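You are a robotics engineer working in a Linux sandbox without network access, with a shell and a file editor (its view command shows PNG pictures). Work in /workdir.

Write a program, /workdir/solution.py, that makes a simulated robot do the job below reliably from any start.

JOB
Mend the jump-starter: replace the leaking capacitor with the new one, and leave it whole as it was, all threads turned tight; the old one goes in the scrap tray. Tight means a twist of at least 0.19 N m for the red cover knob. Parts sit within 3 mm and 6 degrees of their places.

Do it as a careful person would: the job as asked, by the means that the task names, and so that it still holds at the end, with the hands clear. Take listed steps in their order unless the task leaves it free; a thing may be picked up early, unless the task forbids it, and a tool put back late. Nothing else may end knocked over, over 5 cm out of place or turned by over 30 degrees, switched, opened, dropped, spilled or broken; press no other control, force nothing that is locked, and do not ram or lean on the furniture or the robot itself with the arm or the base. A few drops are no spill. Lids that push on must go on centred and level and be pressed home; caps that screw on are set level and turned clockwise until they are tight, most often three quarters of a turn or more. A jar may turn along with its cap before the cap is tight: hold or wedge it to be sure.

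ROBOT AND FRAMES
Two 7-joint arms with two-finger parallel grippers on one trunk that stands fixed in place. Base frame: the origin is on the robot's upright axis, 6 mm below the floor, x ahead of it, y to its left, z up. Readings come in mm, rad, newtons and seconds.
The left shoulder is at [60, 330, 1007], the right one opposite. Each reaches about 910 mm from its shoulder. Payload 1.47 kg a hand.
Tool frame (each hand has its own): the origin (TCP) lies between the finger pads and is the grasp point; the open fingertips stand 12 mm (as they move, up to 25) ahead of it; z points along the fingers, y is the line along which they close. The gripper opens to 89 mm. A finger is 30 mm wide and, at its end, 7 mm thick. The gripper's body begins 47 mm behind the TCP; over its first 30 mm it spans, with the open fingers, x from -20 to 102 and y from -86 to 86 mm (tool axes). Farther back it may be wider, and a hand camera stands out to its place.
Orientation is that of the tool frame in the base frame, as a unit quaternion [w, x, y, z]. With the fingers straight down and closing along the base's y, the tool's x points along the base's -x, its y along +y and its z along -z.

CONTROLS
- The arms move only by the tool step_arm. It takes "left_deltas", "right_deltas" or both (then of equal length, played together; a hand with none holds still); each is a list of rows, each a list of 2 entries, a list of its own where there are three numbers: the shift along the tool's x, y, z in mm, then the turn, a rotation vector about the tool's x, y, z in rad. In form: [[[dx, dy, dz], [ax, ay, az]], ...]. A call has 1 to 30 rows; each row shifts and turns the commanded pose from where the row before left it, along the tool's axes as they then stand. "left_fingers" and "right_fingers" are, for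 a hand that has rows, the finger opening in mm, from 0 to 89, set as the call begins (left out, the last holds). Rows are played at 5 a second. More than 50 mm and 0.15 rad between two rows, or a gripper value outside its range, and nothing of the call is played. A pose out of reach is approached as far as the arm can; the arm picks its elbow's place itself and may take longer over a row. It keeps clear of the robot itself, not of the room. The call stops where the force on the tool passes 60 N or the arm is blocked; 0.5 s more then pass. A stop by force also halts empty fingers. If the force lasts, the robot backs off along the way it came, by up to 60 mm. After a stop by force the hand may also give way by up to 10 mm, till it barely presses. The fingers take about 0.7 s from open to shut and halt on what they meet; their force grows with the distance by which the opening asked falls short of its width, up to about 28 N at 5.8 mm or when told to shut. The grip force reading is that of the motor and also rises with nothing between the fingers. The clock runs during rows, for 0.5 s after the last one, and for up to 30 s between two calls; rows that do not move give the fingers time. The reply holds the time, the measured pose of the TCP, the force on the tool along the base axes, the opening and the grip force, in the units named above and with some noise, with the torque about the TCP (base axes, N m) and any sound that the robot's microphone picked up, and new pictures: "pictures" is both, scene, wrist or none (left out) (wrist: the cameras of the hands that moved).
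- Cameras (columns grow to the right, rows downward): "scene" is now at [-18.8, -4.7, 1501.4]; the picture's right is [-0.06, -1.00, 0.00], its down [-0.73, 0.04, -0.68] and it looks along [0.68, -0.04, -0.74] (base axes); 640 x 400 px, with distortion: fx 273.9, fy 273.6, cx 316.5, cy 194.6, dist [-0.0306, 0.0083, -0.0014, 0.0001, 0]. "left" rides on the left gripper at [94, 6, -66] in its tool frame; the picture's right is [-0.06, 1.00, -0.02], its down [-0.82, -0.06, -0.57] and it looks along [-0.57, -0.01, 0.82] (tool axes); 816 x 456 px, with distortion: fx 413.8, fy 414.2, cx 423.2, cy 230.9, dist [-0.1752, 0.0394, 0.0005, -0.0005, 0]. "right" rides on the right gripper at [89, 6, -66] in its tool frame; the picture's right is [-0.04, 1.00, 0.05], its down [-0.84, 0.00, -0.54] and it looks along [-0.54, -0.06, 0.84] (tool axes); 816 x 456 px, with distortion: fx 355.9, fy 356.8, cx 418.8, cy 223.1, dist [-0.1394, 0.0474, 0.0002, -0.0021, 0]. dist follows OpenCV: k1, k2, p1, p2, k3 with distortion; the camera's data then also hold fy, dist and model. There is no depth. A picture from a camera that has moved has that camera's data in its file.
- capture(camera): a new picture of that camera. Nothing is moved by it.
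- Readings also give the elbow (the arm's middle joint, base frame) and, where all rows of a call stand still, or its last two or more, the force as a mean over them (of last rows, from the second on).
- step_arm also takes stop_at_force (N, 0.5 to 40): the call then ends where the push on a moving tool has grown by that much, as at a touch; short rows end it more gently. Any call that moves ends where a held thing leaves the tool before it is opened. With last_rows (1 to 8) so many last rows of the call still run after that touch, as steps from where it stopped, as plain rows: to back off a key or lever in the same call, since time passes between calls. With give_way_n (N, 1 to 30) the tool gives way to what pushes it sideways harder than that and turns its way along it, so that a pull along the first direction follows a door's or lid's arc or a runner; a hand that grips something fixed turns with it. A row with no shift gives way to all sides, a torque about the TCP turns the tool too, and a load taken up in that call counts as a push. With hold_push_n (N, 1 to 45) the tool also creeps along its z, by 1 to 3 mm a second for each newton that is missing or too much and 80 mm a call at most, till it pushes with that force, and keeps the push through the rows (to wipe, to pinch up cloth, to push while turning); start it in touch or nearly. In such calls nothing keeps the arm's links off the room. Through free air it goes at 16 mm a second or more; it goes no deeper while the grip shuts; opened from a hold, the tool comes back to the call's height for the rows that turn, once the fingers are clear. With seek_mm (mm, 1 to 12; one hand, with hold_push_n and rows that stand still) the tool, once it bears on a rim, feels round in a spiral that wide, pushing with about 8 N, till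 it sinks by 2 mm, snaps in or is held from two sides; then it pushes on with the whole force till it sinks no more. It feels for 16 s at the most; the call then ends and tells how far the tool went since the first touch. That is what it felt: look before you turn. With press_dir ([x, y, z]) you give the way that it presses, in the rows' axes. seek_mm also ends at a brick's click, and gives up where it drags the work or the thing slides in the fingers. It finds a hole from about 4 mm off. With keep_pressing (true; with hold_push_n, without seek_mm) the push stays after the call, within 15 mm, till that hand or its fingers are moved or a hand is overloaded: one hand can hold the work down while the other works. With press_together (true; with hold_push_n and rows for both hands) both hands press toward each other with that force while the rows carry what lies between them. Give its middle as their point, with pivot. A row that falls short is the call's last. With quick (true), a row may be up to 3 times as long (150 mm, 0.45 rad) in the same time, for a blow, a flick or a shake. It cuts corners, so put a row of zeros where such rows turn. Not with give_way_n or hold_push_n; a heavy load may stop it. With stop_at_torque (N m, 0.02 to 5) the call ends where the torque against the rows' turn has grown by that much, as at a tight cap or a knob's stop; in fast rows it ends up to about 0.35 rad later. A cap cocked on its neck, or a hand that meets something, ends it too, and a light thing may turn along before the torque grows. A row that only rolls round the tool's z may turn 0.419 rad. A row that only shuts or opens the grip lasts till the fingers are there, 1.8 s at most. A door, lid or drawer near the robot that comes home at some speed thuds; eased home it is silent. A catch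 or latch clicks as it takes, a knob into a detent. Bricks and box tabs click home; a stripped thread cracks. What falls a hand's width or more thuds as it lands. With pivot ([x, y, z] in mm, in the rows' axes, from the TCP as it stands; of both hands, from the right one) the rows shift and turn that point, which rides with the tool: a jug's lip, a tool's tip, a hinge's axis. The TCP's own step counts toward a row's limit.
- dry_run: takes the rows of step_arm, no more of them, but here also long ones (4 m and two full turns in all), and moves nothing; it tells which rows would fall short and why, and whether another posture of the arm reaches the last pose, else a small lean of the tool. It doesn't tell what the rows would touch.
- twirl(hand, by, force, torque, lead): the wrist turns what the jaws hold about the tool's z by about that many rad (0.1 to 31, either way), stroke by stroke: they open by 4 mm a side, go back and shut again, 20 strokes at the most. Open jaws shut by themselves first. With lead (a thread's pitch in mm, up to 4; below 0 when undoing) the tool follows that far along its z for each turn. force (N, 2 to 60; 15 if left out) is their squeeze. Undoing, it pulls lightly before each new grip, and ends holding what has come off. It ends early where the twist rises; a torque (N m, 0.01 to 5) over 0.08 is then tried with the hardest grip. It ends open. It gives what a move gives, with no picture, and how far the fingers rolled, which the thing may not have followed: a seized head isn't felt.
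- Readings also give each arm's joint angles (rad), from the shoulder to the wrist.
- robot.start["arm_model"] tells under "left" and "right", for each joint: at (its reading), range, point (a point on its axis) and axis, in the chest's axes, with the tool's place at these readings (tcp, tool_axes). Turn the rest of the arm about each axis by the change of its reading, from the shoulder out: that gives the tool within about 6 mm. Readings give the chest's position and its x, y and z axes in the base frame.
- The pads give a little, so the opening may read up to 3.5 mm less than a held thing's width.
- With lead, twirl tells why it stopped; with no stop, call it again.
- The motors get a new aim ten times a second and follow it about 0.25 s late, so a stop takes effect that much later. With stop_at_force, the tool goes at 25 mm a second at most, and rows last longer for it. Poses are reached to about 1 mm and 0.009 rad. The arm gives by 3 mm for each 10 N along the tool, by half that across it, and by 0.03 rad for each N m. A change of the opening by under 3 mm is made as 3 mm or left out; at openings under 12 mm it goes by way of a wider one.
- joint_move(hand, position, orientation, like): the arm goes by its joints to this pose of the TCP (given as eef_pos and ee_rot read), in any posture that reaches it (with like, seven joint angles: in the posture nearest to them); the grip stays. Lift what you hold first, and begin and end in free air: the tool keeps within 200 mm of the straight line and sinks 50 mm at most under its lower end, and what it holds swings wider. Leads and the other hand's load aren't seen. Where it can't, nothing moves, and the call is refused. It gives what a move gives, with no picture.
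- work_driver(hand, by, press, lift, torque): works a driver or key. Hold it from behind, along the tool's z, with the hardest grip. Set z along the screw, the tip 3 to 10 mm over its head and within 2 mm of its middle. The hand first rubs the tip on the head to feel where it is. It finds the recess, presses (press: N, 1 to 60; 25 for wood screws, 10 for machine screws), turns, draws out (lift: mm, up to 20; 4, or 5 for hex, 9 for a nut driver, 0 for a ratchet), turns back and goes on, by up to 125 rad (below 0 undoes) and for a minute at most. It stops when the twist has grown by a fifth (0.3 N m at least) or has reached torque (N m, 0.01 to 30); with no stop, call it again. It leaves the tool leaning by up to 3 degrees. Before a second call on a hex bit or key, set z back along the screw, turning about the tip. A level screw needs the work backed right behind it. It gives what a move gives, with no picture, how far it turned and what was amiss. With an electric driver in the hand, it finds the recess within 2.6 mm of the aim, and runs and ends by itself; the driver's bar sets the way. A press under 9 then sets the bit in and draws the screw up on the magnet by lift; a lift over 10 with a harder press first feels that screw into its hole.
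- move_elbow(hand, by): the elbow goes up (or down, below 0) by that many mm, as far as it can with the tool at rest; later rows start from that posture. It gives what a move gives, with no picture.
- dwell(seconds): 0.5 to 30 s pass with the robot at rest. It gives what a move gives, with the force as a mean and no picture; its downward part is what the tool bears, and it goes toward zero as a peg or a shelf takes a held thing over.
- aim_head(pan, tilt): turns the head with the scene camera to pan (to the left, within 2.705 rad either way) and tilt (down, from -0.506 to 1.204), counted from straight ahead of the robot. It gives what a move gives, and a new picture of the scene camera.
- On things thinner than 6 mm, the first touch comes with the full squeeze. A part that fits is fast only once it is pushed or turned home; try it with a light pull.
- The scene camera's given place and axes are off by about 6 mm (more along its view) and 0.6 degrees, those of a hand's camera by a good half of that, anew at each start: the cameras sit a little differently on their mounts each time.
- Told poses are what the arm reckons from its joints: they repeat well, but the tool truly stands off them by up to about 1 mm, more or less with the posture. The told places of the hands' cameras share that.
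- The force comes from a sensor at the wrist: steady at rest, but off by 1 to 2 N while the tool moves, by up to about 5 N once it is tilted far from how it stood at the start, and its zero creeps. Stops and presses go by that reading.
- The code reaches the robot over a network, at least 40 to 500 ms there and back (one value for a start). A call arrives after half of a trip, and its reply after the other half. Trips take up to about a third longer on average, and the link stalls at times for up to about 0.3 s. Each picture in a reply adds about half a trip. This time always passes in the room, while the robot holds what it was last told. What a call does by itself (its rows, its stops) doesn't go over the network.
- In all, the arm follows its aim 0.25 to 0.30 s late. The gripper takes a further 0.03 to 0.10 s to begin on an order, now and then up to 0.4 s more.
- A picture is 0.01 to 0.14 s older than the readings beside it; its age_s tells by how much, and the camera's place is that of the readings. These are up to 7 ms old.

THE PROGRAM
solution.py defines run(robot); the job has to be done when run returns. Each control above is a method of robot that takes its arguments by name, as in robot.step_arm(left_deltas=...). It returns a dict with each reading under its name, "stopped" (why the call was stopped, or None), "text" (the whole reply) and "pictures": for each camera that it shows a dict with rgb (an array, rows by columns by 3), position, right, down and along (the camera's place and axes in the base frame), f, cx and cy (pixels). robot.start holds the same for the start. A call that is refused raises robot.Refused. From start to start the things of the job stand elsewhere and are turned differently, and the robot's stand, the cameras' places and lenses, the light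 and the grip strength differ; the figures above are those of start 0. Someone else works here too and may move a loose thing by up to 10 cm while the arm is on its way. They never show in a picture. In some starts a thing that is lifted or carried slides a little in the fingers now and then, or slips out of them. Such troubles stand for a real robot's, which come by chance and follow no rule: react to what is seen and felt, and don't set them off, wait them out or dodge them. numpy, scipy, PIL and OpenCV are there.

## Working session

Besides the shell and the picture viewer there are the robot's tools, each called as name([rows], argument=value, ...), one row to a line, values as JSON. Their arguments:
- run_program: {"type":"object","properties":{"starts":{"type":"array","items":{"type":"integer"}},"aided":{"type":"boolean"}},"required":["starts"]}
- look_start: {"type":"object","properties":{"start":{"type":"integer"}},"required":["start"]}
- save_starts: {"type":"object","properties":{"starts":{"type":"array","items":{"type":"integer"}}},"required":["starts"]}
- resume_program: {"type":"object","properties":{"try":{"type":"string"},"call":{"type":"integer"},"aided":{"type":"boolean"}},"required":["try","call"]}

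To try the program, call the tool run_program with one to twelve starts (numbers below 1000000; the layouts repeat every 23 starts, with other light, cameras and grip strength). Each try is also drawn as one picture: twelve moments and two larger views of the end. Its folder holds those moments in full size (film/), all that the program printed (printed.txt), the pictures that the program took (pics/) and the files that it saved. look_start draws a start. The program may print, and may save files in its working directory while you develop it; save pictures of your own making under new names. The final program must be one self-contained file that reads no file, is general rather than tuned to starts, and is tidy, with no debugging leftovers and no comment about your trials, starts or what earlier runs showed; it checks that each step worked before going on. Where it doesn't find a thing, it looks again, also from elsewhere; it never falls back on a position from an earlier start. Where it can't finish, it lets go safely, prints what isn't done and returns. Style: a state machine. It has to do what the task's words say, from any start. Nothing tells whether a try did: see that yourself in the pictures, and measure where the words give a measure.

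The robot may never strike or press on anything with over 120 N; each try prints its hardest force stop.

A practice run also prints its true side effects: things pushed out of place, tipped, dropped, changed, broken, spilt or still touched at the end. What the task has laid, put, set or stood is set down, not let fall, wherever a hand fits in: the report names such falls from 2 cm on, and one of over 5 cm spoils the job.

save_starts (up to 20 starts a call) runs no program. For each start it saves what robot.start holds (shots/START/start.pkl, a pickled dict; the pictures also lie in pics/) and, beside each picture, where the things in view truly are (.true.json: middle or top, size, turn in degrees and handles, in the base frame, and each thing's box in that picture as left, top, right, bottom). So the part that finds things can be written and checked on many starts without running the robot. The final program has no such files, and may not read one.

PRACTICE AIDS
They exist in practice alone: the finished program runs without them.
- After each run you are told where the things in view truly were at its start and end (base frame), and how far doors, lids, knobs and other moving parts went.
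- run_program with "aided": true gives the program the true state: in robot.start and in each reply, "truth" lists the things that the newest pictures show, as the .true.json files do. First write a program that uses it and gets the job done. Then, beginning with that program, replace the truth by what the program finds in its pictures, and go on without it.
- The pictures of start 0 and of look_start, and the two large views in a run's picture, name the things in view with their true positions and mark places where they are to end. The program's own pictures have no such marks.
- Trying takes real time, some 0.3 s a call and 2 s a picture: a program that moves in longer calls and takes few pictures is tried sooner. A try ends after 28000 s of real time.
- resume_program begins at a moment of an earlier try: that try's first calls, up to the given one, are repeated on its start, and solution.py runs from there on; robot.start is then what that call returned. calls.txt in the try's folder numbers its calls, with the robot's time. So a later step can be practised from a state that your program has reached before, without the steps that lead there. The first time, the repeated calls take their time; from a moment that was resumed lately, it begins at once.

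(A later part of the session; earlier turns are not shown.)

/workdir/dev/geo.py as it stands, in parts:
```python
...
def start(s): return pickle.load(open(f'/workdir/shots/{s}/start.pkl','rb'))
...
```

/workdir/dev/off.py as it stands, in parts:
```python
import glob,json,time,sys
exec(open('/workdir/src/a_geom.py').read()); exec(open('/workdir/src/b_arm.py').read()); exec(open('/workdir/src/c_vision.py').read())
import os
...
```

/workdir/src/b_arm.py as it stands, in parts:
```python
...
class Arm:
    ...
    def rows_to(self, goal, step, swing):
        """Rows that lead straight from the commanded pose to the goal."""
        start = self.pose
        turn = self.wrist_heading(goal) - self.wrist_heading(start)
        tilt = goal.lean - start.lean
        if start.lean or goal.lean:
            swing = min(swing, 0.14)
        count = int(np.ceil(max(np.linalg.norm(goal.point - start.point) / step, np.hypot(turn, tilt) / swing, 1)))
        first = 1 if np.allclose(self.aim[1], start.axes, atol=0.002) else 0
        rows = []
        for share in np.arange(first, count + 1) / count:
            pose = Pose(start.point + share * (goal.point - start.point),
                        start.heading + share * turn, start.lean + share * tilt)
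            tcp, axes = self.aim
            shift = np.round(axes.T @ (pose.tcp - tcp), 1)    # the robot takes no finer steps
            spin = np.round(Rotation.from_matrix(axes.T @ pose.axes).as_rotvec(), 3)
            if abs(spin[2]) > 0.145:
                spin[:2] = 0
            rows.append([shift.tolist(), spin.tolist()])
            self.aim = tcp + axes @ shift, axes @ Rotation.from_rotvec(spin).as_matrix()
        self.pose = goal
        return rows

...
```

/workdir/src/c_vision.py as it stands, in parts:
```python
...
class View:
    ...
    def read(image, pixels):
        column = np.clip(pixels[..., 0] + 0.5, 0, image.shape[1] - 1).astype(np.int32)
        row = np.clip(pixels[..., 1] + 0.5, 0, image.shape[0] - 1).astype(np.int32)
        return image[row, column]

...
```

```bash
cd /workdir && cat src/e_place.py src/f_hands.py
```

```text
# ---------------------------------------------------------------- the workplace

@dataclass(eq=False)
class Part:
    name: str
    kind: Kind
    thing: Thing = None    # where it stands loose; None while it is fitted, held or lost

    @property
    def block(self):
        return block_of(self.kind, self.thing)


def block_of(kind, thing):
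    return Block(thing.place([0, 0, kind.height]), np.multiply(kind.half, thing.scale), thing.yaw,
                 kind.radius * thing.scale)


class Workplace:
    """What is known about the things on the bench."""

    def __init__(self, case, views):
        self.case = case
        self.room = mat_room(views, case)
        self.knobs = [Part("left knob", KNOB), Part("right knob", KNOB)]
        self.cover = Part("cover", COVER)
        self.old = Part("leaking capacitor", LEAKING)
        self.new = Part("new capacitor", CAPACITOR)
        self.tray = Part("scrap tray", TRAY)
        self.parts = [self.tray, self.new, self.cover, *self.knobs, self.old]
        self.fitted = {self.cover, self.old, *self.knobs}
        self.seat = None

    @property
    def scale(self):
        return self.case.scale

    @property
    def bench_z(self):
        return self.case.origin[2]

    @property
    def free_z(self):
        """Over this height nothing is in the way."""
        return self.bench_z + KNOB_Z * self.scale + 12

    @property
    def loose(self):
        return [part for part in self.parts if part.thing]

    @property
    def device(self):
        studs = [k for k, knob in enumerate(self.knobs) if knob in self.fitted]
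        return replace(self.case, solids=device_solids(studs, self.cover in self.fitted),
                       among=tuple(part.block for part in self.loose))

    def in_case(self, kind, x, z):
        return replace(self.case, solids=kind.solids, origin=self.case.place([x, 0, z]), among=())

    def home(self, part):
        """The part where it belongs in the jump-starter."""
        if part in self.knobs:
            return self.in_case(KNOB, STUD_X[self.knobs.index(part)], COVER_Z)
        if part is self.cover:
            return self.in_case(COVER, 0, LEDGE_Z)
        return self.in_case(part.kind, SEAT_X[self.seat], SEAT_Z)

    def blocks(self, *without):
        """All that stands on the bench, but for some parts."""
        case = self.case
        blocks = [Block(case.place([0, 0, LEDGE_Z]), np.multiply(CASE_HALF, case.scale), case.yaw, 3)]
        blocks += [Block(case.place([x, 0, STUD_Z]), radius=3) for x in STUD_X]
        blocks += [block_of(CAPACITOR, self.in_case(CAPACITOR, x, SEAT_Z))
                   for seat, x in enumerate(SEAT_X) if seat != self.seat]
        blocks += [block_of(part.kind, self.home(part)) for part in self.fitted - set(without)
                   if part is not self.old or self.seat is not None]
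        return (*blocks, *(part.block for part in self.loose if part not in without))

    def obstacles(self, *without):
        """The blocks with the bench, and with room for the leaflet that leans back behind the work."""
        blocks = self.blocks()
        back = max(b.top[0] + b.radius + np.abs(turn_z(b.yaw)[0, :2]) @ b.half for b in blocks) + 20
        stairs = [Block(np.array([back + run + 500, 0, self.bench_z + 2 * run + 40]), (500, 900))
                  for run in range(0, 100, 20)]
        return (*self.blocks(*without), *stairs, Block(self.case.origin - 2 * UP, (900, 900)))

    def room_at(self, points):
        index = np.round((points - BENCH[0, 0])[..., :2] / BENCH_PITCH).astype(int)
        index = np.clip(index, 0, np.array(self.room.shape) - 1)
        return self.room[index[..., 0], index[..., 1]]

    def free_places(self, part, near):
        """Yields the part at places on the mat with room for the fingers, the nearest first."""
        blocks = self.blocks(part)
        if part is not self.cover and self.cover in self.fitted:
            blocks += tuple(block_of(COVER, place)
                            for place in islice(self.free_places(self.cover, self.case.origin), 1))
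        spots = BENCH[::2, ::2].reshape(-1, 3) + UP * self.bench_z
        half = (np.array(part.kind.half) + part.kind.radius) * self.scale
        rim = np.array([(x, y, 0) for x in np.linspace(-half[0], half[0], 9) for y in (-half[1], 0, half[1])])
        ranked = []
        for turn in (0,) if part.kind.is_round else (0, 15 * DEG, -15 * DEG, 90 * DEG):
            points = spots[:, None] + rim @ turn_z(self.case.yaw + turn).T
            apart = np.min([block.beside(points).min(1) for block in blocks], axis=0)
            inside = self.room_at(points).min(1)
            fit = (apart > 22) & (inside > 4) & (points[..., 0].max(1) < self.case.origin[0] + 25)
            fit &= points[..., 1].min(1) > self.tray.thing.origin[1] - 20
            cost = (np.linalg.norm(spots[:, :2] - near[:2], axis=1) + 30 * abs(turn)
                    + 6 * np.maximum(32 - apart, 0) + 3 * np.maximum(25 - inside, 0))
            ranked += [(c, turn, tuple(spot)) for c, spot in zip(cost[fit], spots[fit])]
        for _, turn, spot in sorted(ranked):
            yield Thing(part.kind.solids, np.array(spot), self.case.yaw + turn, self.scale)

    def find_loose(self, part, views):
        """Looks for a part all over the mat."""
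        part.thing = None
        blocks = self.blocks()
        allowed = np.all([self.room > 0] + [block.beside(BENCH) > 5 for block in blocks], axis=0)
        score, thing = find_part(part.kind, views, self.bench_z, 1.0 if part is self.tray else self.scale,
                                 allowed, blocks)
        if score > 0.4:
            part.thing = thing
        return part.thing


# ---------------------------------------------------------------- handling

LEANS = np.arange(0, 37, 4) * DEG
AROUND = np.array(sorted(range(-150, 151, 15), key=abs)) * DEG
FINGER_ROOM = 16.0    # how much wider than a part the fingers open


@dataclass(frozen=True)
class Hold:
    """A part in a hand: its underside lies so far ahead of the pads, along the heading, and below them."""
    arm: Arm
    part: Part
    ahead: float
    below: float

    def pose_for(self, place, like):
        """The pose, with heading and lean like another, that has the part at this place."""
        return replace(like, point=place.origin - turn_z(like.heading) @ [self.ahead, 0, -self.below])


class Hands:
    """Looking, reaching, picking up and setting down."""

    def __init__(self, link):
        self.link = link
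        self.arms = [Arm(link, "left"), Arm(link, "right")]
        self.cameras = {arm: Camera() for arm in self.arms}
        self.work = None
        self.hold = None

    # Looking

    def look(self, arm):
        picture = self.link.call("capture", camera=arm.side)["pictures"][arm.side]
        tcp, axes = arm.tool
        hidden = [tcp + hull @ axes.T for hull in finger_hulls(arm.gap)]
        if self.hold and self.hold.arm is arm:
            kind, scale = self.hold.part.kind, self.work.scale
            hidden.append(arm.measured.point + drum(kind.radius * scale + 1, -3, kind.height * scale)
                          - UP * self.hold.below)
        return View(picture, self.cameras[arm], hidden)

    def overview(self, x=660.0):
        """Pictures of the whole bench from above."""
        views = []
        for arm in reversed(self.arms):
            self.make_way(arm)
            for y in (230.0, 50.0):
                arm.move(Pose(np.array([x, y * arm.sign, 965.0]), 0.0, 35 * DEG), fingers=89, settle=1)
                views.append(self.look(arm))
        return views

    def look_at(self, arm, target, heading, lean=0.0, height=70.0):
        """A picture with the target near its middle, from this high over it or higher."""
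        pose = Pose(target, heading, lean)
        height = max(height, self.carry_z(pose) - target[2])
        eye, ray = pose.axes @ [92, 0, -78], pose.axes @ [-0.5, 0, 0.866]
        pose = pose.shifted(at_height(ray * (eye[2] + height) / ray[2] - eye, height))
        self.travel(arm, arm.drawn_in(pose), settle=1)
        return self.look(arm)

    def sight_case(self, view):
        """Brings the place of the case up to date."""
        score, found = search(self.work.device, [view], 12, 8 * DEG)
        found = refine(showing_only(found, "case", "knob"), [view])
        if score < 0.5 or support(found, [view], "case") < 0.5:
            raise Trouble("the jump-starter is not where it was")
        self.work.case = found

    def sight_part(self, part, view):
        """Brings the place of a loose part up to date."""
        guess = replace(part.thing, among=self.work.blocks(part))
        score, found = search(guess, [view], 15, 0.0 if part.kind.is_round else 8 * DEG)
        if score < 0.45:
            raise Trouble(f"the {part.name} is not where it was")
        part.thing = refine(found, [view])

    # Planning

    def opening(self, kind):
        return kind.width * self.work.scale + FINGER_ROOM

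    def grasp(self, arm, kind, place, lean, obstacles):
        """The best pose of this lean in which the arm can hold and lift a part at a place, or None."""
        tips = place.place([0, 0, kind.tips])
        outline = hand_outline(self.opening(kind))
        headings = [place.yaw, place.yaw + np.pi]
        if kind.is_round:
            headings += list(arm.bearing(tips) + AROUND)
        best, most = None, 2.5
        for heading in headings:
            pose = Pose.with_tips_at(tips, heading, lean)
            if arm.reaches(pose) and arm.reaches(pose.raised(self.work.free_z - place.origin[2])):
                room = min(clearance(pose, outline, obstacles[:-1]), 14)
                if room > most + 0.5:
                    best, most = pose, room
        return best

    def ways(self, point):
        """Arms and leans to work at a point with, the most upright and nearest first."""
        arms = sorted(self.arms, key=lambda arm: np.linalg.norm(point - arm.shoulder))
        return [(arm, lean) for lean in LEANS for arm in arms]

    def plan_carry(self, part, source, target=None):
        """The arm with its poses for taking a part from the source to the target, or to any free place."""
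        obstacles = self.work.obstacles(part, *([self.work.tray] if part is self.work.old else []))
        for arm, lean in self.ways(source.origin):
            pick = self.grasp(arm, part.kind, source, lean, obstacles)
            if pick and (self.grasp(arm, part.kind, target, lean, obstacles) if target
                         else self.plan_parking(arm, part, pick)):
                return arm, pick
        return None

    def plan_parking(self, arm, part, pose):
        """A free place for the part, with the pose for setting it down there from this one, or None."""
        obstacles = self.work.obstacles(part)
        for place in islice(self.work.free_places(part, pose.point), 0, 900, 3):
            easy = arm.reaches(Pose(at_height(place.origin, self.work.free_z + 60), arm.bearing(place.origin)))
            put = easy and self.grasp(arm, part.kind, place, pose.lean, obstacles)
            if put:
                return place, put
        return None

    # Moving

    def carry_z(self, pose):
        hanging = Pose.with_tips_at(np.zeros(3), 0, pose.lean).point[2]
        return self.work.free_z + (max(hanging, self.hold.below) if self.hold else hanging)

    def rise(self, arm):
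        if self.work and arm.pose.point[2] < self.carry_z(arm.pose) - 3:
            arm.move(arm.pose.at_height(self.carry_z(arm.pose)), step=20)

    def withdraw(self, arm):
        if np.linalg.norm(arm.pose.point - arm.rest.point) > 10:
            self.rise(arm)
            arm.move(arm.rest)

    def make_way(self, arm):
        self.withdraw(self.arms[1 - self.arms.index(arm)])

    def travel(self, arm, goal, **options):
        """Goes over everything to the goal, or to the lowest free height over it."""
        self.make_way(arm)
        self.rise(arm)
        goal = goal.at_height(max(goal.point[2], self.carry_z(goal)))
        for _ in range(3):
            stop = arm.move(goal, step=30 if self.hold else 45, **options)
            self.check_hold()
            if not stop:
                return
        raise Trouble(f"the {arm.side} arm was held up: {stop}")

    def check_hold(self):
        hold = self.hold
        if hold and abs(hold.arm.gap - hold.part.kind.width * self.work.scale) > 4:
            self.hold = None
            raise Trouble(f"the {hold.part.name} is not in the fingers")

    def straddle(self, arm, grasp):
        """Lowers the open fingers round a part."""
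        arm.reach(grasp.at_height(arm.pose.point[2]), within=1.0)
        arm.ease(grasp)
        arm.reach(grasp, within=0.5)

    def take_hold(self, arm, part, place):
        """Shuts the fingers on a part at a place."""
        arm.set_fingers(0)
        if abs(arm.gap - part.kind.width * self.work.scale) > 3:
            raise Trouble(f"the fingers missed the {part.name}")
        pose = arm.measured
        ahead, _, up = (place.origin - pose.point) @ turn_z(pose.heading)
        self.hold = Hold(arm, part, ahead, -up)
        part.thing = None

    def pick_up(self, arm, part, grasp):
        """Takes a loose part, with a look from afar and one from close by."""
        planned = part.thing
        top = planned.place([0, 0, part.kind.height])
        arm.set_fingers(89 if part is self.work.cover else self.opening(part.kind), settle=0)
        self.sight_part(part, self.look_at(arm, top, grasp.heading, grasp.lean, 90 if part is self.work.cover else 0))
        over = grasp.raised((part.kind.height - part.kind.tips) * planned.scale + 12)
        self.travel(arm, following(over, planned, part.thing), fingers=self.opening(part.kind))
        arm.ease(following(over, planned, part.thing), settle=1)
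        if part.kind.is_round:
            self.sight_part(part, self.look(arm))
        self.straddle(arm, following(grasp, planned, part.thing))
        self.take_hold(arm, part, part.thing)

    def set_down(self, place, like):
        """Stands the held part at a place and lets go of it."""
        arm, part = self.hold.arm, self.hold.part
        pose = self.hold.pose_for(place, like)
        self.travel(arm, pose)
        arm.move(pose.raised(9), step=5, stop_at_force=5)
        height = arm.touch_down(pose)
        self.check_hold()
        if height is None or height > 12:
            raise Trouble(f"the {part.name} finds no footing")
        self.let_go()
        part.thing = place

    def let_go(self):
        hold, self.hold = self.hold, None
        hold.arm.set_fingers(self.opening(hold.part.kind))
        self.rise(hold.arm)

    def park(self):
        """Sets the held part down on a free place."""
        plan = self.plan_parking(self.hold.arm, self.hold.part, self.hold.arm.pose)
        if not plan:
            raise Trouble(f"there is no free place for the {self.hold.part.name}")
        self.set_down(*plan)


def following(pose, before, after):
    """The pose carried along with a thing that was seen at another place."""
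    turn = after.yaw - before.yaw
    return Pose(after.origin + turn_z(turn) @ (pose.point - before.origin), pose.heading + turn, pose.lean)
```

```bash
cd /workdir && cat src/g_job.py dev/dbg.py build.sh
```

```text
# ---------------------------------------------------------------- the job

LEAD = 1.0 / (2 * np.pi)    # rise of a knob for each rad that it is undone
MOST_TURNS = 9
SNUG_TWIST = 0.13
TIGHT_TWIST = 0.19
AIMED_TWIST = 0.30
TRIES = 4


class Job:
    """The state machine. Each state is a method that does one step, checks it and returns the next state."""

    def __init__(self, robot):
        self.hands = Hands(Link(robot))
        self.work = None
        self.scrapped = False
        self.tight = set()
        self.setbacks = {}

    def run(self):
        state = self.survey
        while state:
            try:
                state = state()
            except Trouble as trouble:
                print(f"{state.__name__}: {trouble}")
                self.setbacks[state] = self.setbacks.get(state, 0) + 1
                state = self.recover if self.work and self.setbacks[state] <= TRIES else self.give_up

    def next_step(self):
        """The first step that is still to be done."""
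        work = self.work
        knobs_on = [knob in work.fitted for knob in work.knobs]
        if work.new not in work.fitted:
            if any(knobs_on):
                return self.remove_knob
            if work.cover in work.fitted:
                return self.remove_cover
            if work.seat is None:
                return self.find_leak
            return self.fit_capacitor if self.scrapped else self.scrap_capacitor
        if work.cover not in work.fitted:
            return self.fit_cover
        if not all(knobs_on):
            return self.fit_knob
        return self.tighten if len(self.tight) < len(work.knobs) else self.finish

    # States

    def survey(self):
        hands = self.hands
        for arm in hands.arms:
            arm.unfold()
        for x in (660.0, 730.0, 610.0):
            views = hands.overview(x)
            device = find_device(views)
            if device:
                break
        else:
            raise Trouble("the jump-starter is not to be seen")
        balance_colours(views, device)
        hands.work = Workplace(device, views)
        top = device.place([0, 0, COVER_Z])
        for arm in reversed(hands.arms):
            bearing = arm.bearing(top)
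            views.append(hands.look_at(arm, top, bearing, 35 * DEG))
            over = arm.drawn_in(Pose(top + 85 * UP, bearing))
            for roll in (-120, 0, 120):
                hands.travel(arm, over.turned(roll * DEG * arm.sign), swing=0.41, settle=1)
                views.append(hands.look(arm))
        work = hands.work = Workplace(fit_device(device, views), views)
        self.work = work
        for part in (work.tray, work.new):
            if not work.find_loose(part, views):
                raise Trouble(f"the {part.name} is not to be seen")
        return self.next_step()

    def remove_knob(self):
        work, hands = self.work, self.hands
        knob = next(knob for knob in work.knobs if knob in work.fitted)
        arm, grasp, sweep = self.plan_turning(knob, lambda arm, pose: hands.plan_parking(arm, knob, pose))
        place = self.sight_knob(arm, knob, grasp.lean)
        grasp = replace(grasp, point=at_height(place.origin, grasp.point[2]))
        hands.travel(arm, grasp, fingers=hands.opening(KNOB), swing=0.41)
        hands.straddle(arm, grasp)
        below = grasp.point[2] - place.origin[2]
        for _ in range(int(MOST_TURNS * 2 * np.pi / sweep)):
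            if not self.stroke_and_tug(arm, grasp, sweep) and not arm.move(arm.pose.raised(10), step=2, stop_at_force=4):
                break
            grasp = grasp.raised(LEAD * sweep)
            self.swing_back(arm, grasp)
        else:
            raise Trouble(f"the {knob.name} does not come off")
        work.fitted.remove(knob)
        hands.hold = Hold(arm, knob, 0.0, below)
        hands.park()
        return self.next_step()

    def remove_cover(self):
        self.take_out(self.work.cover, None, STUD_Z - LEDGE_Z)
        self.hands.park()
        return self.next_step()

    def find_leak(self):
        work, hands = self.work, self.hands
        arm, _ = hands.ways(work.case.origin)[0]
        for heading in (work.case.yaw, work.case.yaw + np.pi, 0.0):
            view = self.view_case(arm, heading)
            stains = [self.stain(view, x) for x in SEAT_X]
            clean, worst = sorted(stains)[-2:]
            if worst > clean + 0.5:
                work.seat = stains.index(worst)
                return self.next_step()
        raise Trouble("no capacitor is seen to leak")

    def scrap_capacitor(self):
        work, hands = self.work, self.hands
        if work.old in work.fitted:
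            self.take_out(work.old, self.scrap_place(), LEDGE_Z - SEAT_Z)
        else:
            self.fetch(work.old, self.scrap_place())
        arm = hands.hold.arm
        put = hands.grasp(arm, LEAKING, self.scrap_place(), arm.pose.lean, work.obstacles(work.tray))
        if not put:
            hands.park()
            return self.next_step()
        hands.sight_part(work.tray, hands.look_at(arm, work.tray.thing.origin, put.heading, put.lean))
        hands.set_down(self.scrap_place(), put)
        self.scrapped = True
        return self.next_step()

    def fit_capacitor(self):
        work = self.work
        arm = self.put_in(work.new, LEDGE_Z - SEAT_Z)
        view = self.view_case(arm, arm.pose.heading)
        _, seated = search(work.home(work.new), [view], 3)
        if support(refine(seated, [view]), [view], "top") < 0.5:
            print("the new capacitor's top is not seen clearly")
        return self.next_step()

    def fit_cover(self):
        arm = self.put_in(self.work.cover, STUD_Z - LEDGE_Z)
        return self.next_step()

    def fit_knob(self):
        work, hands = self.work, self.hands
        knob = next(knob for knob in work.knobs if knob not in work.fitted)
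        obstacles = work.obstacles(knob)
        arm, grasp, sweep = self.plan_turning(
            knob, lambda arm, pose: hands.grasp(arm, KNOB, knob.thing, pose.lean, obstacles))
        self.view_case(arm, self.outboard(knob), work.home(knob).origin)
        hands.pick_up(arm, knob, hands.grasp(arm, KNOB, knob.thing, grasp.lean, obstacles))
        grasp = self.start_thread(knob, grasp.turned(sweep), sweep)
        hands.hold = None
        work.fitted.add(knob)
        turned = sweep
        lowest = Pose.with_tips_at(work.home(knob).place([0, 0, KNOB.tips]), 0, grasp.lean).point[2]
        while turned < MOST_TURNS * 2 * np.pi:
            grasp = grasp.at_height(max(grasp.point[2] - LEAD * sweep, lowest))
            self.swing_back(arm, grasp)
            if arm.move(grasp.turned(-sweep).raised(-LEAD * sweep), swing=0.3, fingers=0, wait=2,
                        stop_at_torque=SNUG_TWIST):
                break
            turned += sweep
        arm.set_fingers(hands.opening(KNOB))
        self.sight_knob(arm, knob, grasp.lean)
        return self.next_step()

    def tighten(self):
        """Each hand takes the knob on its side, so that one holds the case while the other turns."""
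        work, hands = self.work, self.hands
        plans = [self.plan_tightening(arm, knob) for arm, knob in zip(hands.arms, work.knobs)]
        grasps = []
        for arm, knob, plan in reversed(list(zip(hands.arms, work.knobs, plans))):
            place = self.sight_knob(arm, knob, 0.0)
            grasps.insert(0, replace(plan, point=at_height(place.origin, plan.point[2])))
        idle = []
        for arm, knob, grasp in zip(hands.arms, work.knobs, grasps):
            hands.rise(arm)
            arm.reach(grasp.at_height(hands.carry_z(grasp)), within=1.0, fingers=hands.opening(KNOB))
            _, place = search(work.home(knob), [view := hands.look(arm)], 6)
            place = refine(place, [view])
            hands.straddle(arm, replace(grasp, point=at_height(place.origin, grasp.point[2])))
            idle.append(arm.twist)
            arm.set_fingers(0)
        for arm, knob, zero in zip(hands.arms, work.knobs, idle):
            twist = self.wrench(arm, zero)
            print(f"the {knob.name} is turned to {twist:.2f} N m")
            if twist > TIGHT_TWIST + 0.03:
                self.tight.add(knob)
        for arm in hands.arms:
            arm.set_fingers(hands.opening(KNOB))
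        for arm in hands.arms:
            hands.withdraw(arm)
        if len(self.tight) < len(work.knobs):
            raise Trouble("a knob does not get tight")
        return self.next_step()

    def finish(self):
        print("The capacitor is replaced and the jump-starter is closed.")

    def recover(self):
        return self.give_up

    def give_up(self):
        print("not done")

    # Looking at the jump-starter

    def outboard(self, knob):
        return self.work.case.yaw + np.pi * self.work.knobs.index(knob)

    def view_case(self, arm, heading, toward=None):
        middle = self.work.case.place([0, 0, COVER_Z])
        arm.set_fingers(89, settle=0)
        view = self.hands.look_at(arm, middle if toward is None else (middle + toward) / 2, heading)
        self.hands.sight_case(view)
        return view

    def sight_knob(self, arm, knob, lean):
        view = self.view_case(arm, self.outboard(knob), self.work.home(knob).origin)
        if support(self.work.home(knob), [view]) < 0.5:
            raise Trouble(f"the {knob.name} is not in its place")
        return self.work.home(knob)

    def stain(self, view, x):
        """How much a seat's capacitor looks crusted brown on top rather than grey in a teal rim."""
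        capacitor = self.work.in_case(CAPACITOR, x, SEAT_Z)
        brown = view.read(view.share["red"], view.project(capacitor.place(drum(9, 58, 59))))
        rim = contrast(showing_only(capacitor, "top"), [view], level_grid(1, 1, 1.0), 1.5).max()
        return np.nan_to_num(brown).mean() - rim

    # Carrying

    def scrap_place(self):
        return Thing(LEAKING.solids, self.work.tray.thing.origin + 4 * UP, self.work.tray.thing.yaw, self.work.scale)

    def take_out(self, part, target, depth):
        """Lifts a fitted part clear of the jump-starter."""
        work, hands = self.work, self.hands
        planned = work.home(part)
        plan = hands.plan_carry(part, planned, target) or hands.plan_carry(part, planned)
        if not plan:
            raise Trouble(f"no hand gets at the {part.name}")
        arm, grasp = plan
        self.view_case(arm, grasp.heading, planned.origin)
        grasp = following(grasp, planned, work.home(part))
        hands.travel(arm, grasp, fingers=hands.opening(part.kind))
        hands.straddle(arm, grasp)
        hands.take_hold(arm, part, work.home(part))
        arm.ease(grasp.raised(depth * work.scale + 3), force=12)
        work.fitted.remove(part)

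    def fetch(self, part, target):
        """Picks a loose part up so that it can go to the target."""
        hands = self.hands
        plan = hands.plan_carry(part, part.thing, target)
        if not plan:
            raise Trouble(f"no hand gets at the {part.name}")
        hands.pick_up(plan[0], part, plan[1])

    def put_in(self, part, depth):
        """Takes a loose part to its place in the jump-starter and lowers it home. Returns the arm."""
        work, hands = self.work, self.hands
        self.fetch(part, work.home(part))
        arm = hands.hold.arm
        put = hands.grasp(arm, part.kind, work.home(part), arm.pose.lean, work.obstacles())
        hands.travel(arm, put, settle=1)
        if part.kind.is_round:
            hands.sight_case(hands.look(arm))
        put = hands.hold.pose_for(work.home(part), put)
        arm.ease(put.raised(depth * work.scale + 5))
        arm.reach(arm.pose)
        arm.move(put.raised(20), step=3, stop_at_force=4)
        height = arm.touch_down(put, 4)
        if height is not None and height > 2.5:
            arm.move(settle=5, hold_push_n=8, seek_mm=4)
            height = arm.touch_down(arm.pose.at_height(put.point[2]), 4)
        hands.check_hold()
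        if height is None or height > 2.5:
            raise Trouble(f"the {part.name} does not go home")
        work.fitted.add(part)
        hands.let_go()
        return arm

    # Turning

    def plan_turning(self, knob, suits):
        """The arm, its pose at the clockwise end of a stroke on the knob, and the stroke's sweep."""
        work, hands = self.work, self.hands
        tips = work.home(knob).place([0, 0, KNOB.tips])
        outline, obstacles = hand_outline(hands.opening(KNOB)), work.obstacles(knob)
        for arm, lean in hands.ways(tips):
            sweep = (120 if lean else 240) * DEG
            for middle in (0, 30 * arm.sign, -30 * arm.sign):
                poses = [Pose.with_tips_at(tips, arm.bearing(tips) + middle * DEG + turn, lean)
                         for turn in np.linspace(-sweep / 2, sweep / 2, 9)]
                if all(arm.reaches(pose.raised(28)) and clearance(pose, outline, obstacles) > 2 for pose in poses):
                    if suits(arm, poses[0]):
                        return arm, poses[0], sweep
                    break
        raise Trouble(f"no hand gets at the {knob.name}")

    def stroke_and_tug(self, arm, grasp, turn):
        """Turns the knob and pulls it lightly. Tells whether the thread holds it."""
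        idle = arm.force[2]
        end = grasp.turned(turn).raised(LEAD * turn)
        arm.move(end, end.raised(2), swing=0.41, fingers=0, wait=2, settle=2)
        return arm.force[2] - idle < -1.8

    def swing_back(self, arm, grasp):
        arm.move(grasp, swing=0.41, fingers=self.hands.opening(KNOB), wait=2)

    def start_thread(self, knob, like, sweep):
        """Sets the held knob on its stud and turns it till the thread takes. Returns the stroke's first pose."""
        work, hands = self.work, self.hands
        arm = hands.hold.arm
        hands.travel(arm, like, settle=1)
        hands.sight_case(hands.look(arm))
        down = hands.hold.pose_for(work.home(knob), like)
        tip = (STUD_Z - COVER_Z) * work.scale
        arm.ease(down.raised(tip + 4))
        arm.reach(arm.pose)
        idle = arm.force[2]
        height = arm.touch_down(down.raised(5), 4)
        if height is not None and height + 5 > tip - 2.5:
            arm.move(settle=5, hold_push_n=6, seek_mm=2)
        grasp = down.at_height(arm.measured.point[2])
        end = grasp.turned(-sweep).raised(-LEAD * sweep)
        arm.move(grasp.raised(-1.2), end.raised(-1.2), end.raised(2), swing=0.3, settle=2)
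        hands.check_hold()
        if arm.force[2] - idle > -1.8:
            raise Trouble(f"the {knob.name} does not take its thread")
        return grasp

    def plan_tightening(self, arm, knob):
        """A grasp that leans away from the other knob and leaves room for a short clockwise stroke."""
        tips = self.work.home(knob).place([0, 0, 2])
        outline, obstacles = hand_outline(self.hands.opening(KNOB)), self.work.obstacles(knob)
        for lean in -LEANS[3:]:
            for back in (0, 10, -10, 20, -20, 30, 40):
                middle = Pose.with_tips_at(tips, self.outboard(knob) + back * DEG * arm.sign, lean)
                poses = [middle.turned(turn * DEG) for turn in (15, 0, -15)]
                if all(arm.reaches(pose.raised(26)) and clearance(pose, outline, obstacles) > 1 for pose in poses):
                    return poses[0]
        raise Trouble(f"the {arm.side} hand does not get at the {knob.name}")

    def wrench(self, arm, zero):
        """Turns the gripped knob in small steps till it is tight. Returns the twist that it bore."""
        grasp, twists = arm.pose, [0.0]
        for _ in range(4):
            for step in range(1, 11):
                arm.move(grasp.turned(-3 * DEG * step), settle=2)
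                twists.append(arm.twist - zero)
                if min(twists[-2:]) > AIMED_TWIST - 0.02:
                    return twists[-1]
            self.swing_back(arm, grasp)
            arm.set_fingers(0)
        return max(map(min, zip(twists, twists[1:])))


def run(robot):
    Job(robot).run()


# ---- development hooks
import sys, json, time, inspect, pickle
np.set_printoptions(precision=1, suppress=True, linewidth=200)
_f=lambda v,d=1:'['+' '.join('%.*f'%(d,x) for x in v)+']'
_J=[None]; _T=[[]]; _n=[0]
_call=Link.call
def call(self,control,**k):
    r=_call(self,control,**k); _n[0]+=1
    names=[f.function for f in inspect.stack(0)[1:7] if f.function not in('move','run','call','w','<module>','<listcomp>','_run_code','run_path','_run_module_code')]
    if control=='capture':
        _T[0]=[t for t in r.get('truth',[]) if 'centre' in t]
        print('%d PIC'%_n[0],k['camera'],'/'.join(names[1:4])); return r
    side=k.get('hand') or ('left' if 'left_deltas' in k else 'right')
    if _J[0] is None: return r
    a=_J[0].hands.arms[side=='right']; m=a.measured
    print('%d %s t%.0f'%(_n[0],side[0],r['clock']),'/'.join(names[:3]),_f(m.point),'h%.1f l%.1f'%(m.heading/DEG,m.lean/DEG),'e'+_f(m.point-a.pose.point),'F'+_f(a.force),'tw%.2f'%a.twist,'g',a.gap)
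    for ln in r['text'].split('\n'):
        if not ln.startswith(('clock','left_','right_','chest','head','stops so far')) and 'joints allow' not in ln: print('     |',ln.replace('the force on the tool changed by as much as was asked; the commanded pose now lies on the row\'s line, as far along as the tool got','touch')[:200])
    return r
Link.call=call
def _err(th,name):
    c=[t for t in _T[0] if t['name']==name]
    if not c: return ''
    t=min(c,key=lambda t:np.linalg.norm(np.array(t['centre'][:2])-th.origin[:2]))
    return 'err '+_f(th.origin[:2]-t['centre'][:2])+' yaw %.1f z %.1f tilt %d'%(wrap(2*(th.yaw-t['yaw']*DEG))/2/DEG,th.origin[2]-t['foot_top_z'][0],t['tilt'])
_search=search
def search(thing,views,spread,turn=0.0):
    s,t=_search(thing,views,spread,turn)
    print('   search %.2f'%s,thing.solids[0].colour,_f(t.origin),'moved',_f((t.origin-thing.origin)[:2])); return s,t
_support=support
def support(thing,views,name=None):
    s=_support(thing,views,name); print('   support %.2f'%s,name); return s
def _after(cls,name,f):
    g=getattr(cls,name)
    def w(self,*a,**k):
        r=g(self,*a,**k); f(self,r,*a); return r
    w.__name__=name; setattr(cls,name,w)
_after(Hands,'sight_case',lambda s,r,*a:print('   CASE',_f(s.work.case.origin),'%.2f'%(s.work.case.yaw/DEG),'s%.3f'%s.work.scale,_err(s.work.case.moved(turn_z(s.work.case.yaw)@[0,1.2,0]),'jump-starter case')))
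_N={'left knob':'red cover knob','right knob':'red cover knob','cover':'black cover','new capacitor':'capacitor'}
_after(Hands,'sight_part',lambda s,r,p,*a:print('   PART',p.name,_f(p.thing.origin),_err(p.thing,_N.get(p.name,p.name))))
_after(Hands,'take_hold',lambda s,r,*a:print('   HOLD %.1f %.1f'%(s.hold.ahead,s.hold.below)))
_after(Job,'stain',lambda s,r,v,x:print('   STAIN %.2f'%r,_f((refine(showing_only(s.work.in_case(CAPACITOR,x,SEAT_Z),'top'),[v]).origin-s.work.case.origin)@turn_z(s.work.case.yaw)/s.work.scale)))
_after(Job,'next_step',lambda s,r:print('== STATE',r.__name__))
def run(robot):
    out=sys.stdout
    sys.stdout=open('log.txt','w',buffering=1)
    _J[0]=Job(robot); _J[0].run()
#!/bin/sh
cd /workdir
cat src/[a-g]_*.py > solution.py
[ "$1" = dbg ] && cat dev/dbg.py $2 >> solution.py
python3 -m py_compile solution.py && wc -l solution.py
```

```bash
cd /workdir && for s in 47 50 53 66; do tail -5 runs/016_start$s/log.txt | cut -c1-250; tail -2 runs/016_start$s/calls.txt | cut -c1-600; done; ls runs/016_start47; cat dev/f1.py | head -150
```

```text
   support 0.95 case
   CASE [703.3 150.7 740.3] 104.07 s0.979 err [0.1 -0.6] yaw 0.1 z -0.7 tilt 0
   support 0.98 None
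remove_knob: step_arm was refused: row 1 steps farther than a row can; nothing moved
not done
32 67.7 s step_arm
33 67.9 s capture
   support 0.90 case
   CASE [707.4 44.4 747.6] 95.23 s1.073 err [0.2 0.3] yaw 0.2 z -0.4 tilt 0
   support 0.95 None
remove_knob: step_arm was refused: row 1 steps farther than a row can; nothing moved
not done
31 73.4 s step_arm
32 73.8 s capture
   support 0.88 case
   CASE [668.3 -32.8 730.5] 93.13 s1.112 err [0.1 0.1] yaw 0.1 z -0.5 tilt 0
   support 0.93 None
remove_knob: step_arm was refused: row 1 steps farther than a row can; nothing moved
not done
31 66.3 s step_arm
32 66.5 s capture
   support 1.00 case
   CASE [693.3 159.7 738.9] 89.89 s1.148 err [0.1 1.7] yaw -0.1 z -2.1 tilt 0
   support 0.93 None
remove_knob: step_arm was refused: row 1 steps farther than a row can; nothing moved
not done
33 67.7 s step_arm
34 67.9 s capture
calls.txt
film
film.png
log.txt
pics
printed.txt
solution.py
import sys
np.set_printoptions(precision=2,suppress=True,linewidth=200)
def show(a,tag=''):
    l=a.link.readings; m=a.measured
    f=lambda v,d=1:'['+' '.join('%.*f'%(d,x) for x in v)+']'
    print(tag,a.side[0],'t%.0f'%l['clock'],f(m.point),'h%.1f l%.1f'%(m.heading/DEG,m.lean/DEG),'e'+f(m.point-a.pose.point),'F'+f(a.force),'T'+f(a.reading('ft_torque'),2),'g',a.gap)
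    known=('clock','left_','right_','chest','head','stops so far')
    for ln in l['text'].split('\n'):
        if not ln.startswith(known) and 'joints allow' not in ln and 'picture' not in ln: print('     |',ln[:200])
class W:
    def __init__(s,robot):
        s.link=Link(robot)
        if 'left_eef_pos' not in robot.start: s.link.call('dwell',seconds=0.5)
        s.L=Arm(s.link,'left'); s.R=Arm(s.link,'right'); s.arms=[s.L,s.R]
    def look(s,cams=('scene',)):
        T={}
        for c in cams:
            for t in s.link.call('capture',camera=c)['truth']:
                if 'centre' in t: T[(t['name'],tuple(t['centre']))]=t
        s.T=list(T.values())
        print('   T',[(t['name'][:8],t['centre'],t['yaw'],t['tilt']) for t in s.T if any(k in t['name'] for k in('knob','cover','case','capac'))])
    def get(s,name,near=None):
        c=[t for t in s.T if t['name']==name]
        if near is not None: c.sort(key=lambda t:np.linalg.norm(np.array(t['centre'][:2])-near[:2]))
        return c[0]
def block(t):
    top=at_height(t['centre'],t['foot_top_z'][1])
    if 'knob' in t['name'] or 'capac' in t['name']: return Block(top,radius=t['size'][0]/2)
    return Block(top,(t['size'][0]/2,t['size'][1]/2),t['yaw']*DEG)
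def plan_turn(arms,tips,sweep,blocks,lift=18):
    out=hand_outline(42)
    for lean in np.arange(0,30,4)*DEG:
        for a in sorted(arms,key=lambda a:np.linalg.norm(tips-a.shoulder)):
            sw=sweep if lean==0 else min(sweep,120*DEG)
            for mid in (60,30,0,-30):
                hs=a.bearing(tips)+a.sign*mid*DEG+np.linspace(-sw/2,sw/2,7)
                ps=[Pose.with_tips_at(tips,h,lean) for h in hs]
                if all(a.reaches(p.raised(lift)) and clearance(p,out,blocks)>3 for p in ps): return a,ps[0],sw
def best_pose(a,tips,lean,heads,opening,blocks,zh):
    out=hand_outline(opening); best=None
    for h in heads:
        p=Pose.with_tips_at(tips,h,lean)
        if a.reaches(p) and a.reaches(p.at_height(zh)):
            c=min(clearance(p,out,blocks),15)
            if c>3 and (best is None or c>best[0]+0.01): best=(c,p)
def travel(w,a,goal,zh,**k):
    for o in w.arms:
        if o is not a and np.linalg.norm(o.pose.point-o.rest.point)>20:
            if o.pose.point[2]<zh: o.move(o.pose.at_height(zh))
            o.move(o.rest)
    if a.pose.point[2]<zh: a.move(a.pose.at_height(zh),step=20)
    a.reach(goal.at_height(zh),**k)
ALL=np.array(sorted(np.arange(-180,180,15),key=abs))*DEG
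def disassemble(w):
    for a in w.arms: a.unfold(); show(a,'rest')
    w.look(('scene','left','right'))
    cv=w.get('black cover'); new=w.get('capacitor'); tray=w.get('scrap tray'); case=w.get('jump-starter case')
    S={}
    zt=S['zt']=new['foot_top_z'][0]; z0=S['z0']=cv['foot_top_z'][1]; c=S['c']=np.array(cv['centre']); yaw=S['yaw']=cv['yaw']*DEG+np.pi
    S['new']=np.array(new['centre'])
    ks=sorted([t for t in w.T if 'knob' in t['name']],key=lambda t:-t['centre'][1])
    S['half']=np.linalg.norm(np.subtract(ks[0]['centre'],ks[1]['centre']))/2
    B=[block(new),block(tray),block(case)]
    # parking
    def spot(cands,pts,margin):
        for p in cands:
            if min(b.beside(p+pts).min() for b in B)>margin: return p
    grid=[np.array([x,y,0.]) for x in np.arange(c[0]-130,c[0]+30,10) for y in np.arange(c[1]-150,c[1]+230,10)]
    pts=np.array([[x,y,0] for x in np.linspace(-1,1,9)*cv['size'][0]/2 for y in(-28,28)])@turn_z(yaw).T
    cp=spot(sorted(grid,key=lambda p:np.linalg.norm(p[:2]-c[:2])),pts,22); S['cp']=cp
    B.append(Block(at_height(cp,zt+45),(cv['size'][0]/2,28),yaw))
    S['kp']=[]; zh=z0+42; S['zh']=zh
    for k in ks:
        tips=at_height(k['centre'],z0+2)
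        a,p,sw=plan_turn(w.arms,tips,np.pi,B[:2]); print('plan',a.side,p,sw)
        travel(w,a,p,zh,fingers=42); a.reach(p,step=15); show(a,'on knob')
        tot=0
        while tot<9:
            e=p.turned(sw).raised(sw/2/np.pi); tot+=sw/2/np.pi
            if tot<4.4: a.move(e,swing=0.41,fingers=0,wait=2)
            else:
                a.move(e,e.raised(2),swing=0.41,fingers=0,wait=2,settle=2); show(a,'turn %.1f'%tot)
                if a.force[2]>-1.5: break
            p=p.raised(sw/2/np.pi)
            a.move(e,p,swing=0.41,fingers=42,wait=1)
        grid.sort(key=lambda q:np.linalg.norm(q[:2]-tips[:2]))
        kp=spot([q for q in grid if a.reaches(Pose(at_height(q,zh),a.bearing(q)))],np.zeros((1,3)),48)
        q=best_pose(a,at_height(kp,zt+2),p.lean,a.bearing(kp)+ALL,42,B,zh)
        travel(w,a,q,zh); a.move(q.raised(8),step=25,settle=1); a.move(q.raised(-3),step=1.5,stop_at_force=2); show(a,'set')
        a.set_fingers(42); S['kp'].append((kp,a.side,p.lean)); B.append(Block(at_height(kp,zt+15),radius=15))
    a=min(w.arms,key=lambda a:np.linalg.norm(c-a.shoulder)); 
    for lean in (0,5*DEG,10*DEG):
        p=Pose.with_tips_at(at_height(c,z0-30),yaw+(np.pi if a.sign>0 else 0),lean)
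        if a.reaches(p.raised(65)): break
    travel(w,a,p,zh,fingers=80); a.reach(p,step=20); a.set_fingers(0); show(a,'cover'); S['cover']=(a.side,p)
    a.move(p.raised(65),step=8); q=p.shifted(at_height(cp,zt)-at_height(c,cv['foot_top_z'][0]))
    a.reach(q.at_height(a.pose.point[2])); a.move(q.raised(8),step=25,settle=1); a.move(q.raised(-4),step=1.5,stop_at_force=3); show(a,'set'); a.set_fingers(75); S['cq']=q
    a.move(a.pose.at_height(zh)); a.move(a.rest)
    S['B']=B; S['tray']=tray
    return S
def run(robot):
    sys.stdout=open('log.txt','w',buffering=1)
    w=W(robot); S=disassemble(w)
    zt,z0,c,yaw,zh,B=[S[k] for k in('zt','z0','c','yaw','zh','B')]
    w.look(('scene','left','right'))
    old=w.get('leaking capacitor'); seat=np.array(old['centre']); top=old['foot_top_z'][1]; foot=old['foot_top_z'][0]; print(old)
    H=w.get('capacitor',S['new'])['size'][2]
    tips=at_height(seat,foot+H-27); tr=np.array(S['tray']['centre'])
    heads=[yaw+d*DEG for d in(0,180,15,-15,165,195)]
    def transfer(p1,h1,B1,p2,h2,B2):
        for lean in np.arange(0,40,5)*DEG:
            for a in w.arms:
                u=best_pose(a,p1,lean,h1,52,B1,zc); v=best_pose(a,p2,lean,h2,52,B2,zc)
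                if u and v: print('plan',a.side,u,v); return a,u,v
    zc=z0+10+8+H-27+13
    a,u,v=transfer(tips,heads,B[:1],at_height(tr,zt+4+H-27),ALL,B[:1]+B[2:])
    travel(w,a,u,zh,fingers=52); w.look((a.side,)); a.reach(u,step=20); show(a,'at old'); a.set_fingers(0); show(a,'grip')
    for i in range(6): a.move(a.pose.raised(5),step=2.5,settle=2); show(a,'pull')
    w.look((a.side,))
    travel(w,a,v,zc); a.move(v.raised(8),step=25,settle=1); a.move(v.raised(-4),step=1.5,stop_at_force=3); show(a,'set'); a.set_fingers(52); w.look((a.side,))
    a,u,v=transfer(at_height(S['new'],zt+H-27),ALL,B[1:],tips,heads,B[1:2])
    travel(w,a,u,zh,fingers=56); w.look((a.side,)); a.reach(u,step=20); a.set_fingers(0); show(a,'grip new'); w.look((a.side,))
    travel(w,a,v,zc); w.look((a.side,)); a.reach(v.raised(28),step=20); w.look((a.side,))
    for i in range(10):
        st=a.move(a.pose.raised(-3),step=1.5,settle=2,stop_at_force=10); show(a,'in')
        if a.force[2]>12: break
    a.move(settle=5,hold_push_n=20,seek_mm=4); show(a,'seek')
    a.set_fingers(52); a.move(a.pose.at_height(zh)); w.look((a.side,'scene'))
    # cover
    side,p=S['cover']; a=w.L if side=='left' else w.R; q=S['cq']
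    travel(w,a,q,zh,fingers=75); w.look((a.side,)); a.reach(q,step=20); a.set_fingers(0); show(a,'cover'); w.look((a.side,))
    travel(w,a,p,p.point[2]+65); w.look((a.side,))
    for i in range(17):
        st=a.move(a.pose.raised(-4),step=2,settle=2,stop_at_force=6); show(a,'on')
        if st:
            w.look((a.side,)); a.move(settle=5,hold_push_n=10,seek_mm=4); show(a,'seek'); break
    w.look((a.side,)); a.set_fingers(75); a.move(a.pose.at_height(zh)); w.look((a.side,'scene'))
    for i,(kp,side,lean) in enumerate(S['kp']):
        cv=w.get('black cover'); y=cv['yaw']*DEG+np.pi
        stud=at_height(np.array(cv['centre'])+(1-2*i)*S['half']*np.array([np.cos(y),np.sin(y),0]),z0+2)
        a,p,sw=plan_turn(w.arms,stud,np.pi,B[1:2]); p=p.turned(sw)
        q=best_pose(a,at_height(kp,zt+2),p.lean,a.bearing(kp)+ALL,42,B[1:3],zh)
        travel(w,a,q,zh,fingers=42); w.look((a.side,)); a.reach(q,step=20); a.set_fingers(0); show(a,'knob'); w.look((a.side,))
        travel(w,a,p,zh); a.reach(p.raised(15)); w.look((a.side,))
        a.move(p.raised(0),step=1,stop_at_force=3); show(a,'touch'); w.look((a.side,))
        a.move(settle=5,hold_push_n=6,seek_mm=3); show(a,'seek'); w.look((a.side,))
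        p=replace(a.pose,heading=p.heading,lean=p.lean); a.move(p)
        for k in range(int(7.5*2*np.pi/sw)):
            e=p.turned(-sw).raised(-sw/2/np.pi)
```

```bash
cd /workdir && python3 - <<'E'
import re
p='src/b_arm.py'; s=open(p).read()
s=s.replace("""        if start.lean or goal.lean:
            swing = min(swing, 0.14)
        count = int(np.ceil(max(np.linalg.norm(goal.point - start.point) / step, np.hypot(turn, tilt) / swing, 1)))
""","""        length = np.linalg.norm(goal.point - start.point)
        if start.lean or goal.lean or length > 1:    # only a pure roll may be fast
            swing = min(swing, 0.14)
        count = int(np.ceil(max(length / step, np.hypot(turn, tilt) / swing, 1)))
""")
open(p,'w').write(s)
E
./build.sh dbg; nproc; free -g
```

```text
1438 solution.py
2
               total        used        free      shared  buff/cache   available
Mem:               3           0           3           0           0           3
Swap:              0           0           0
```

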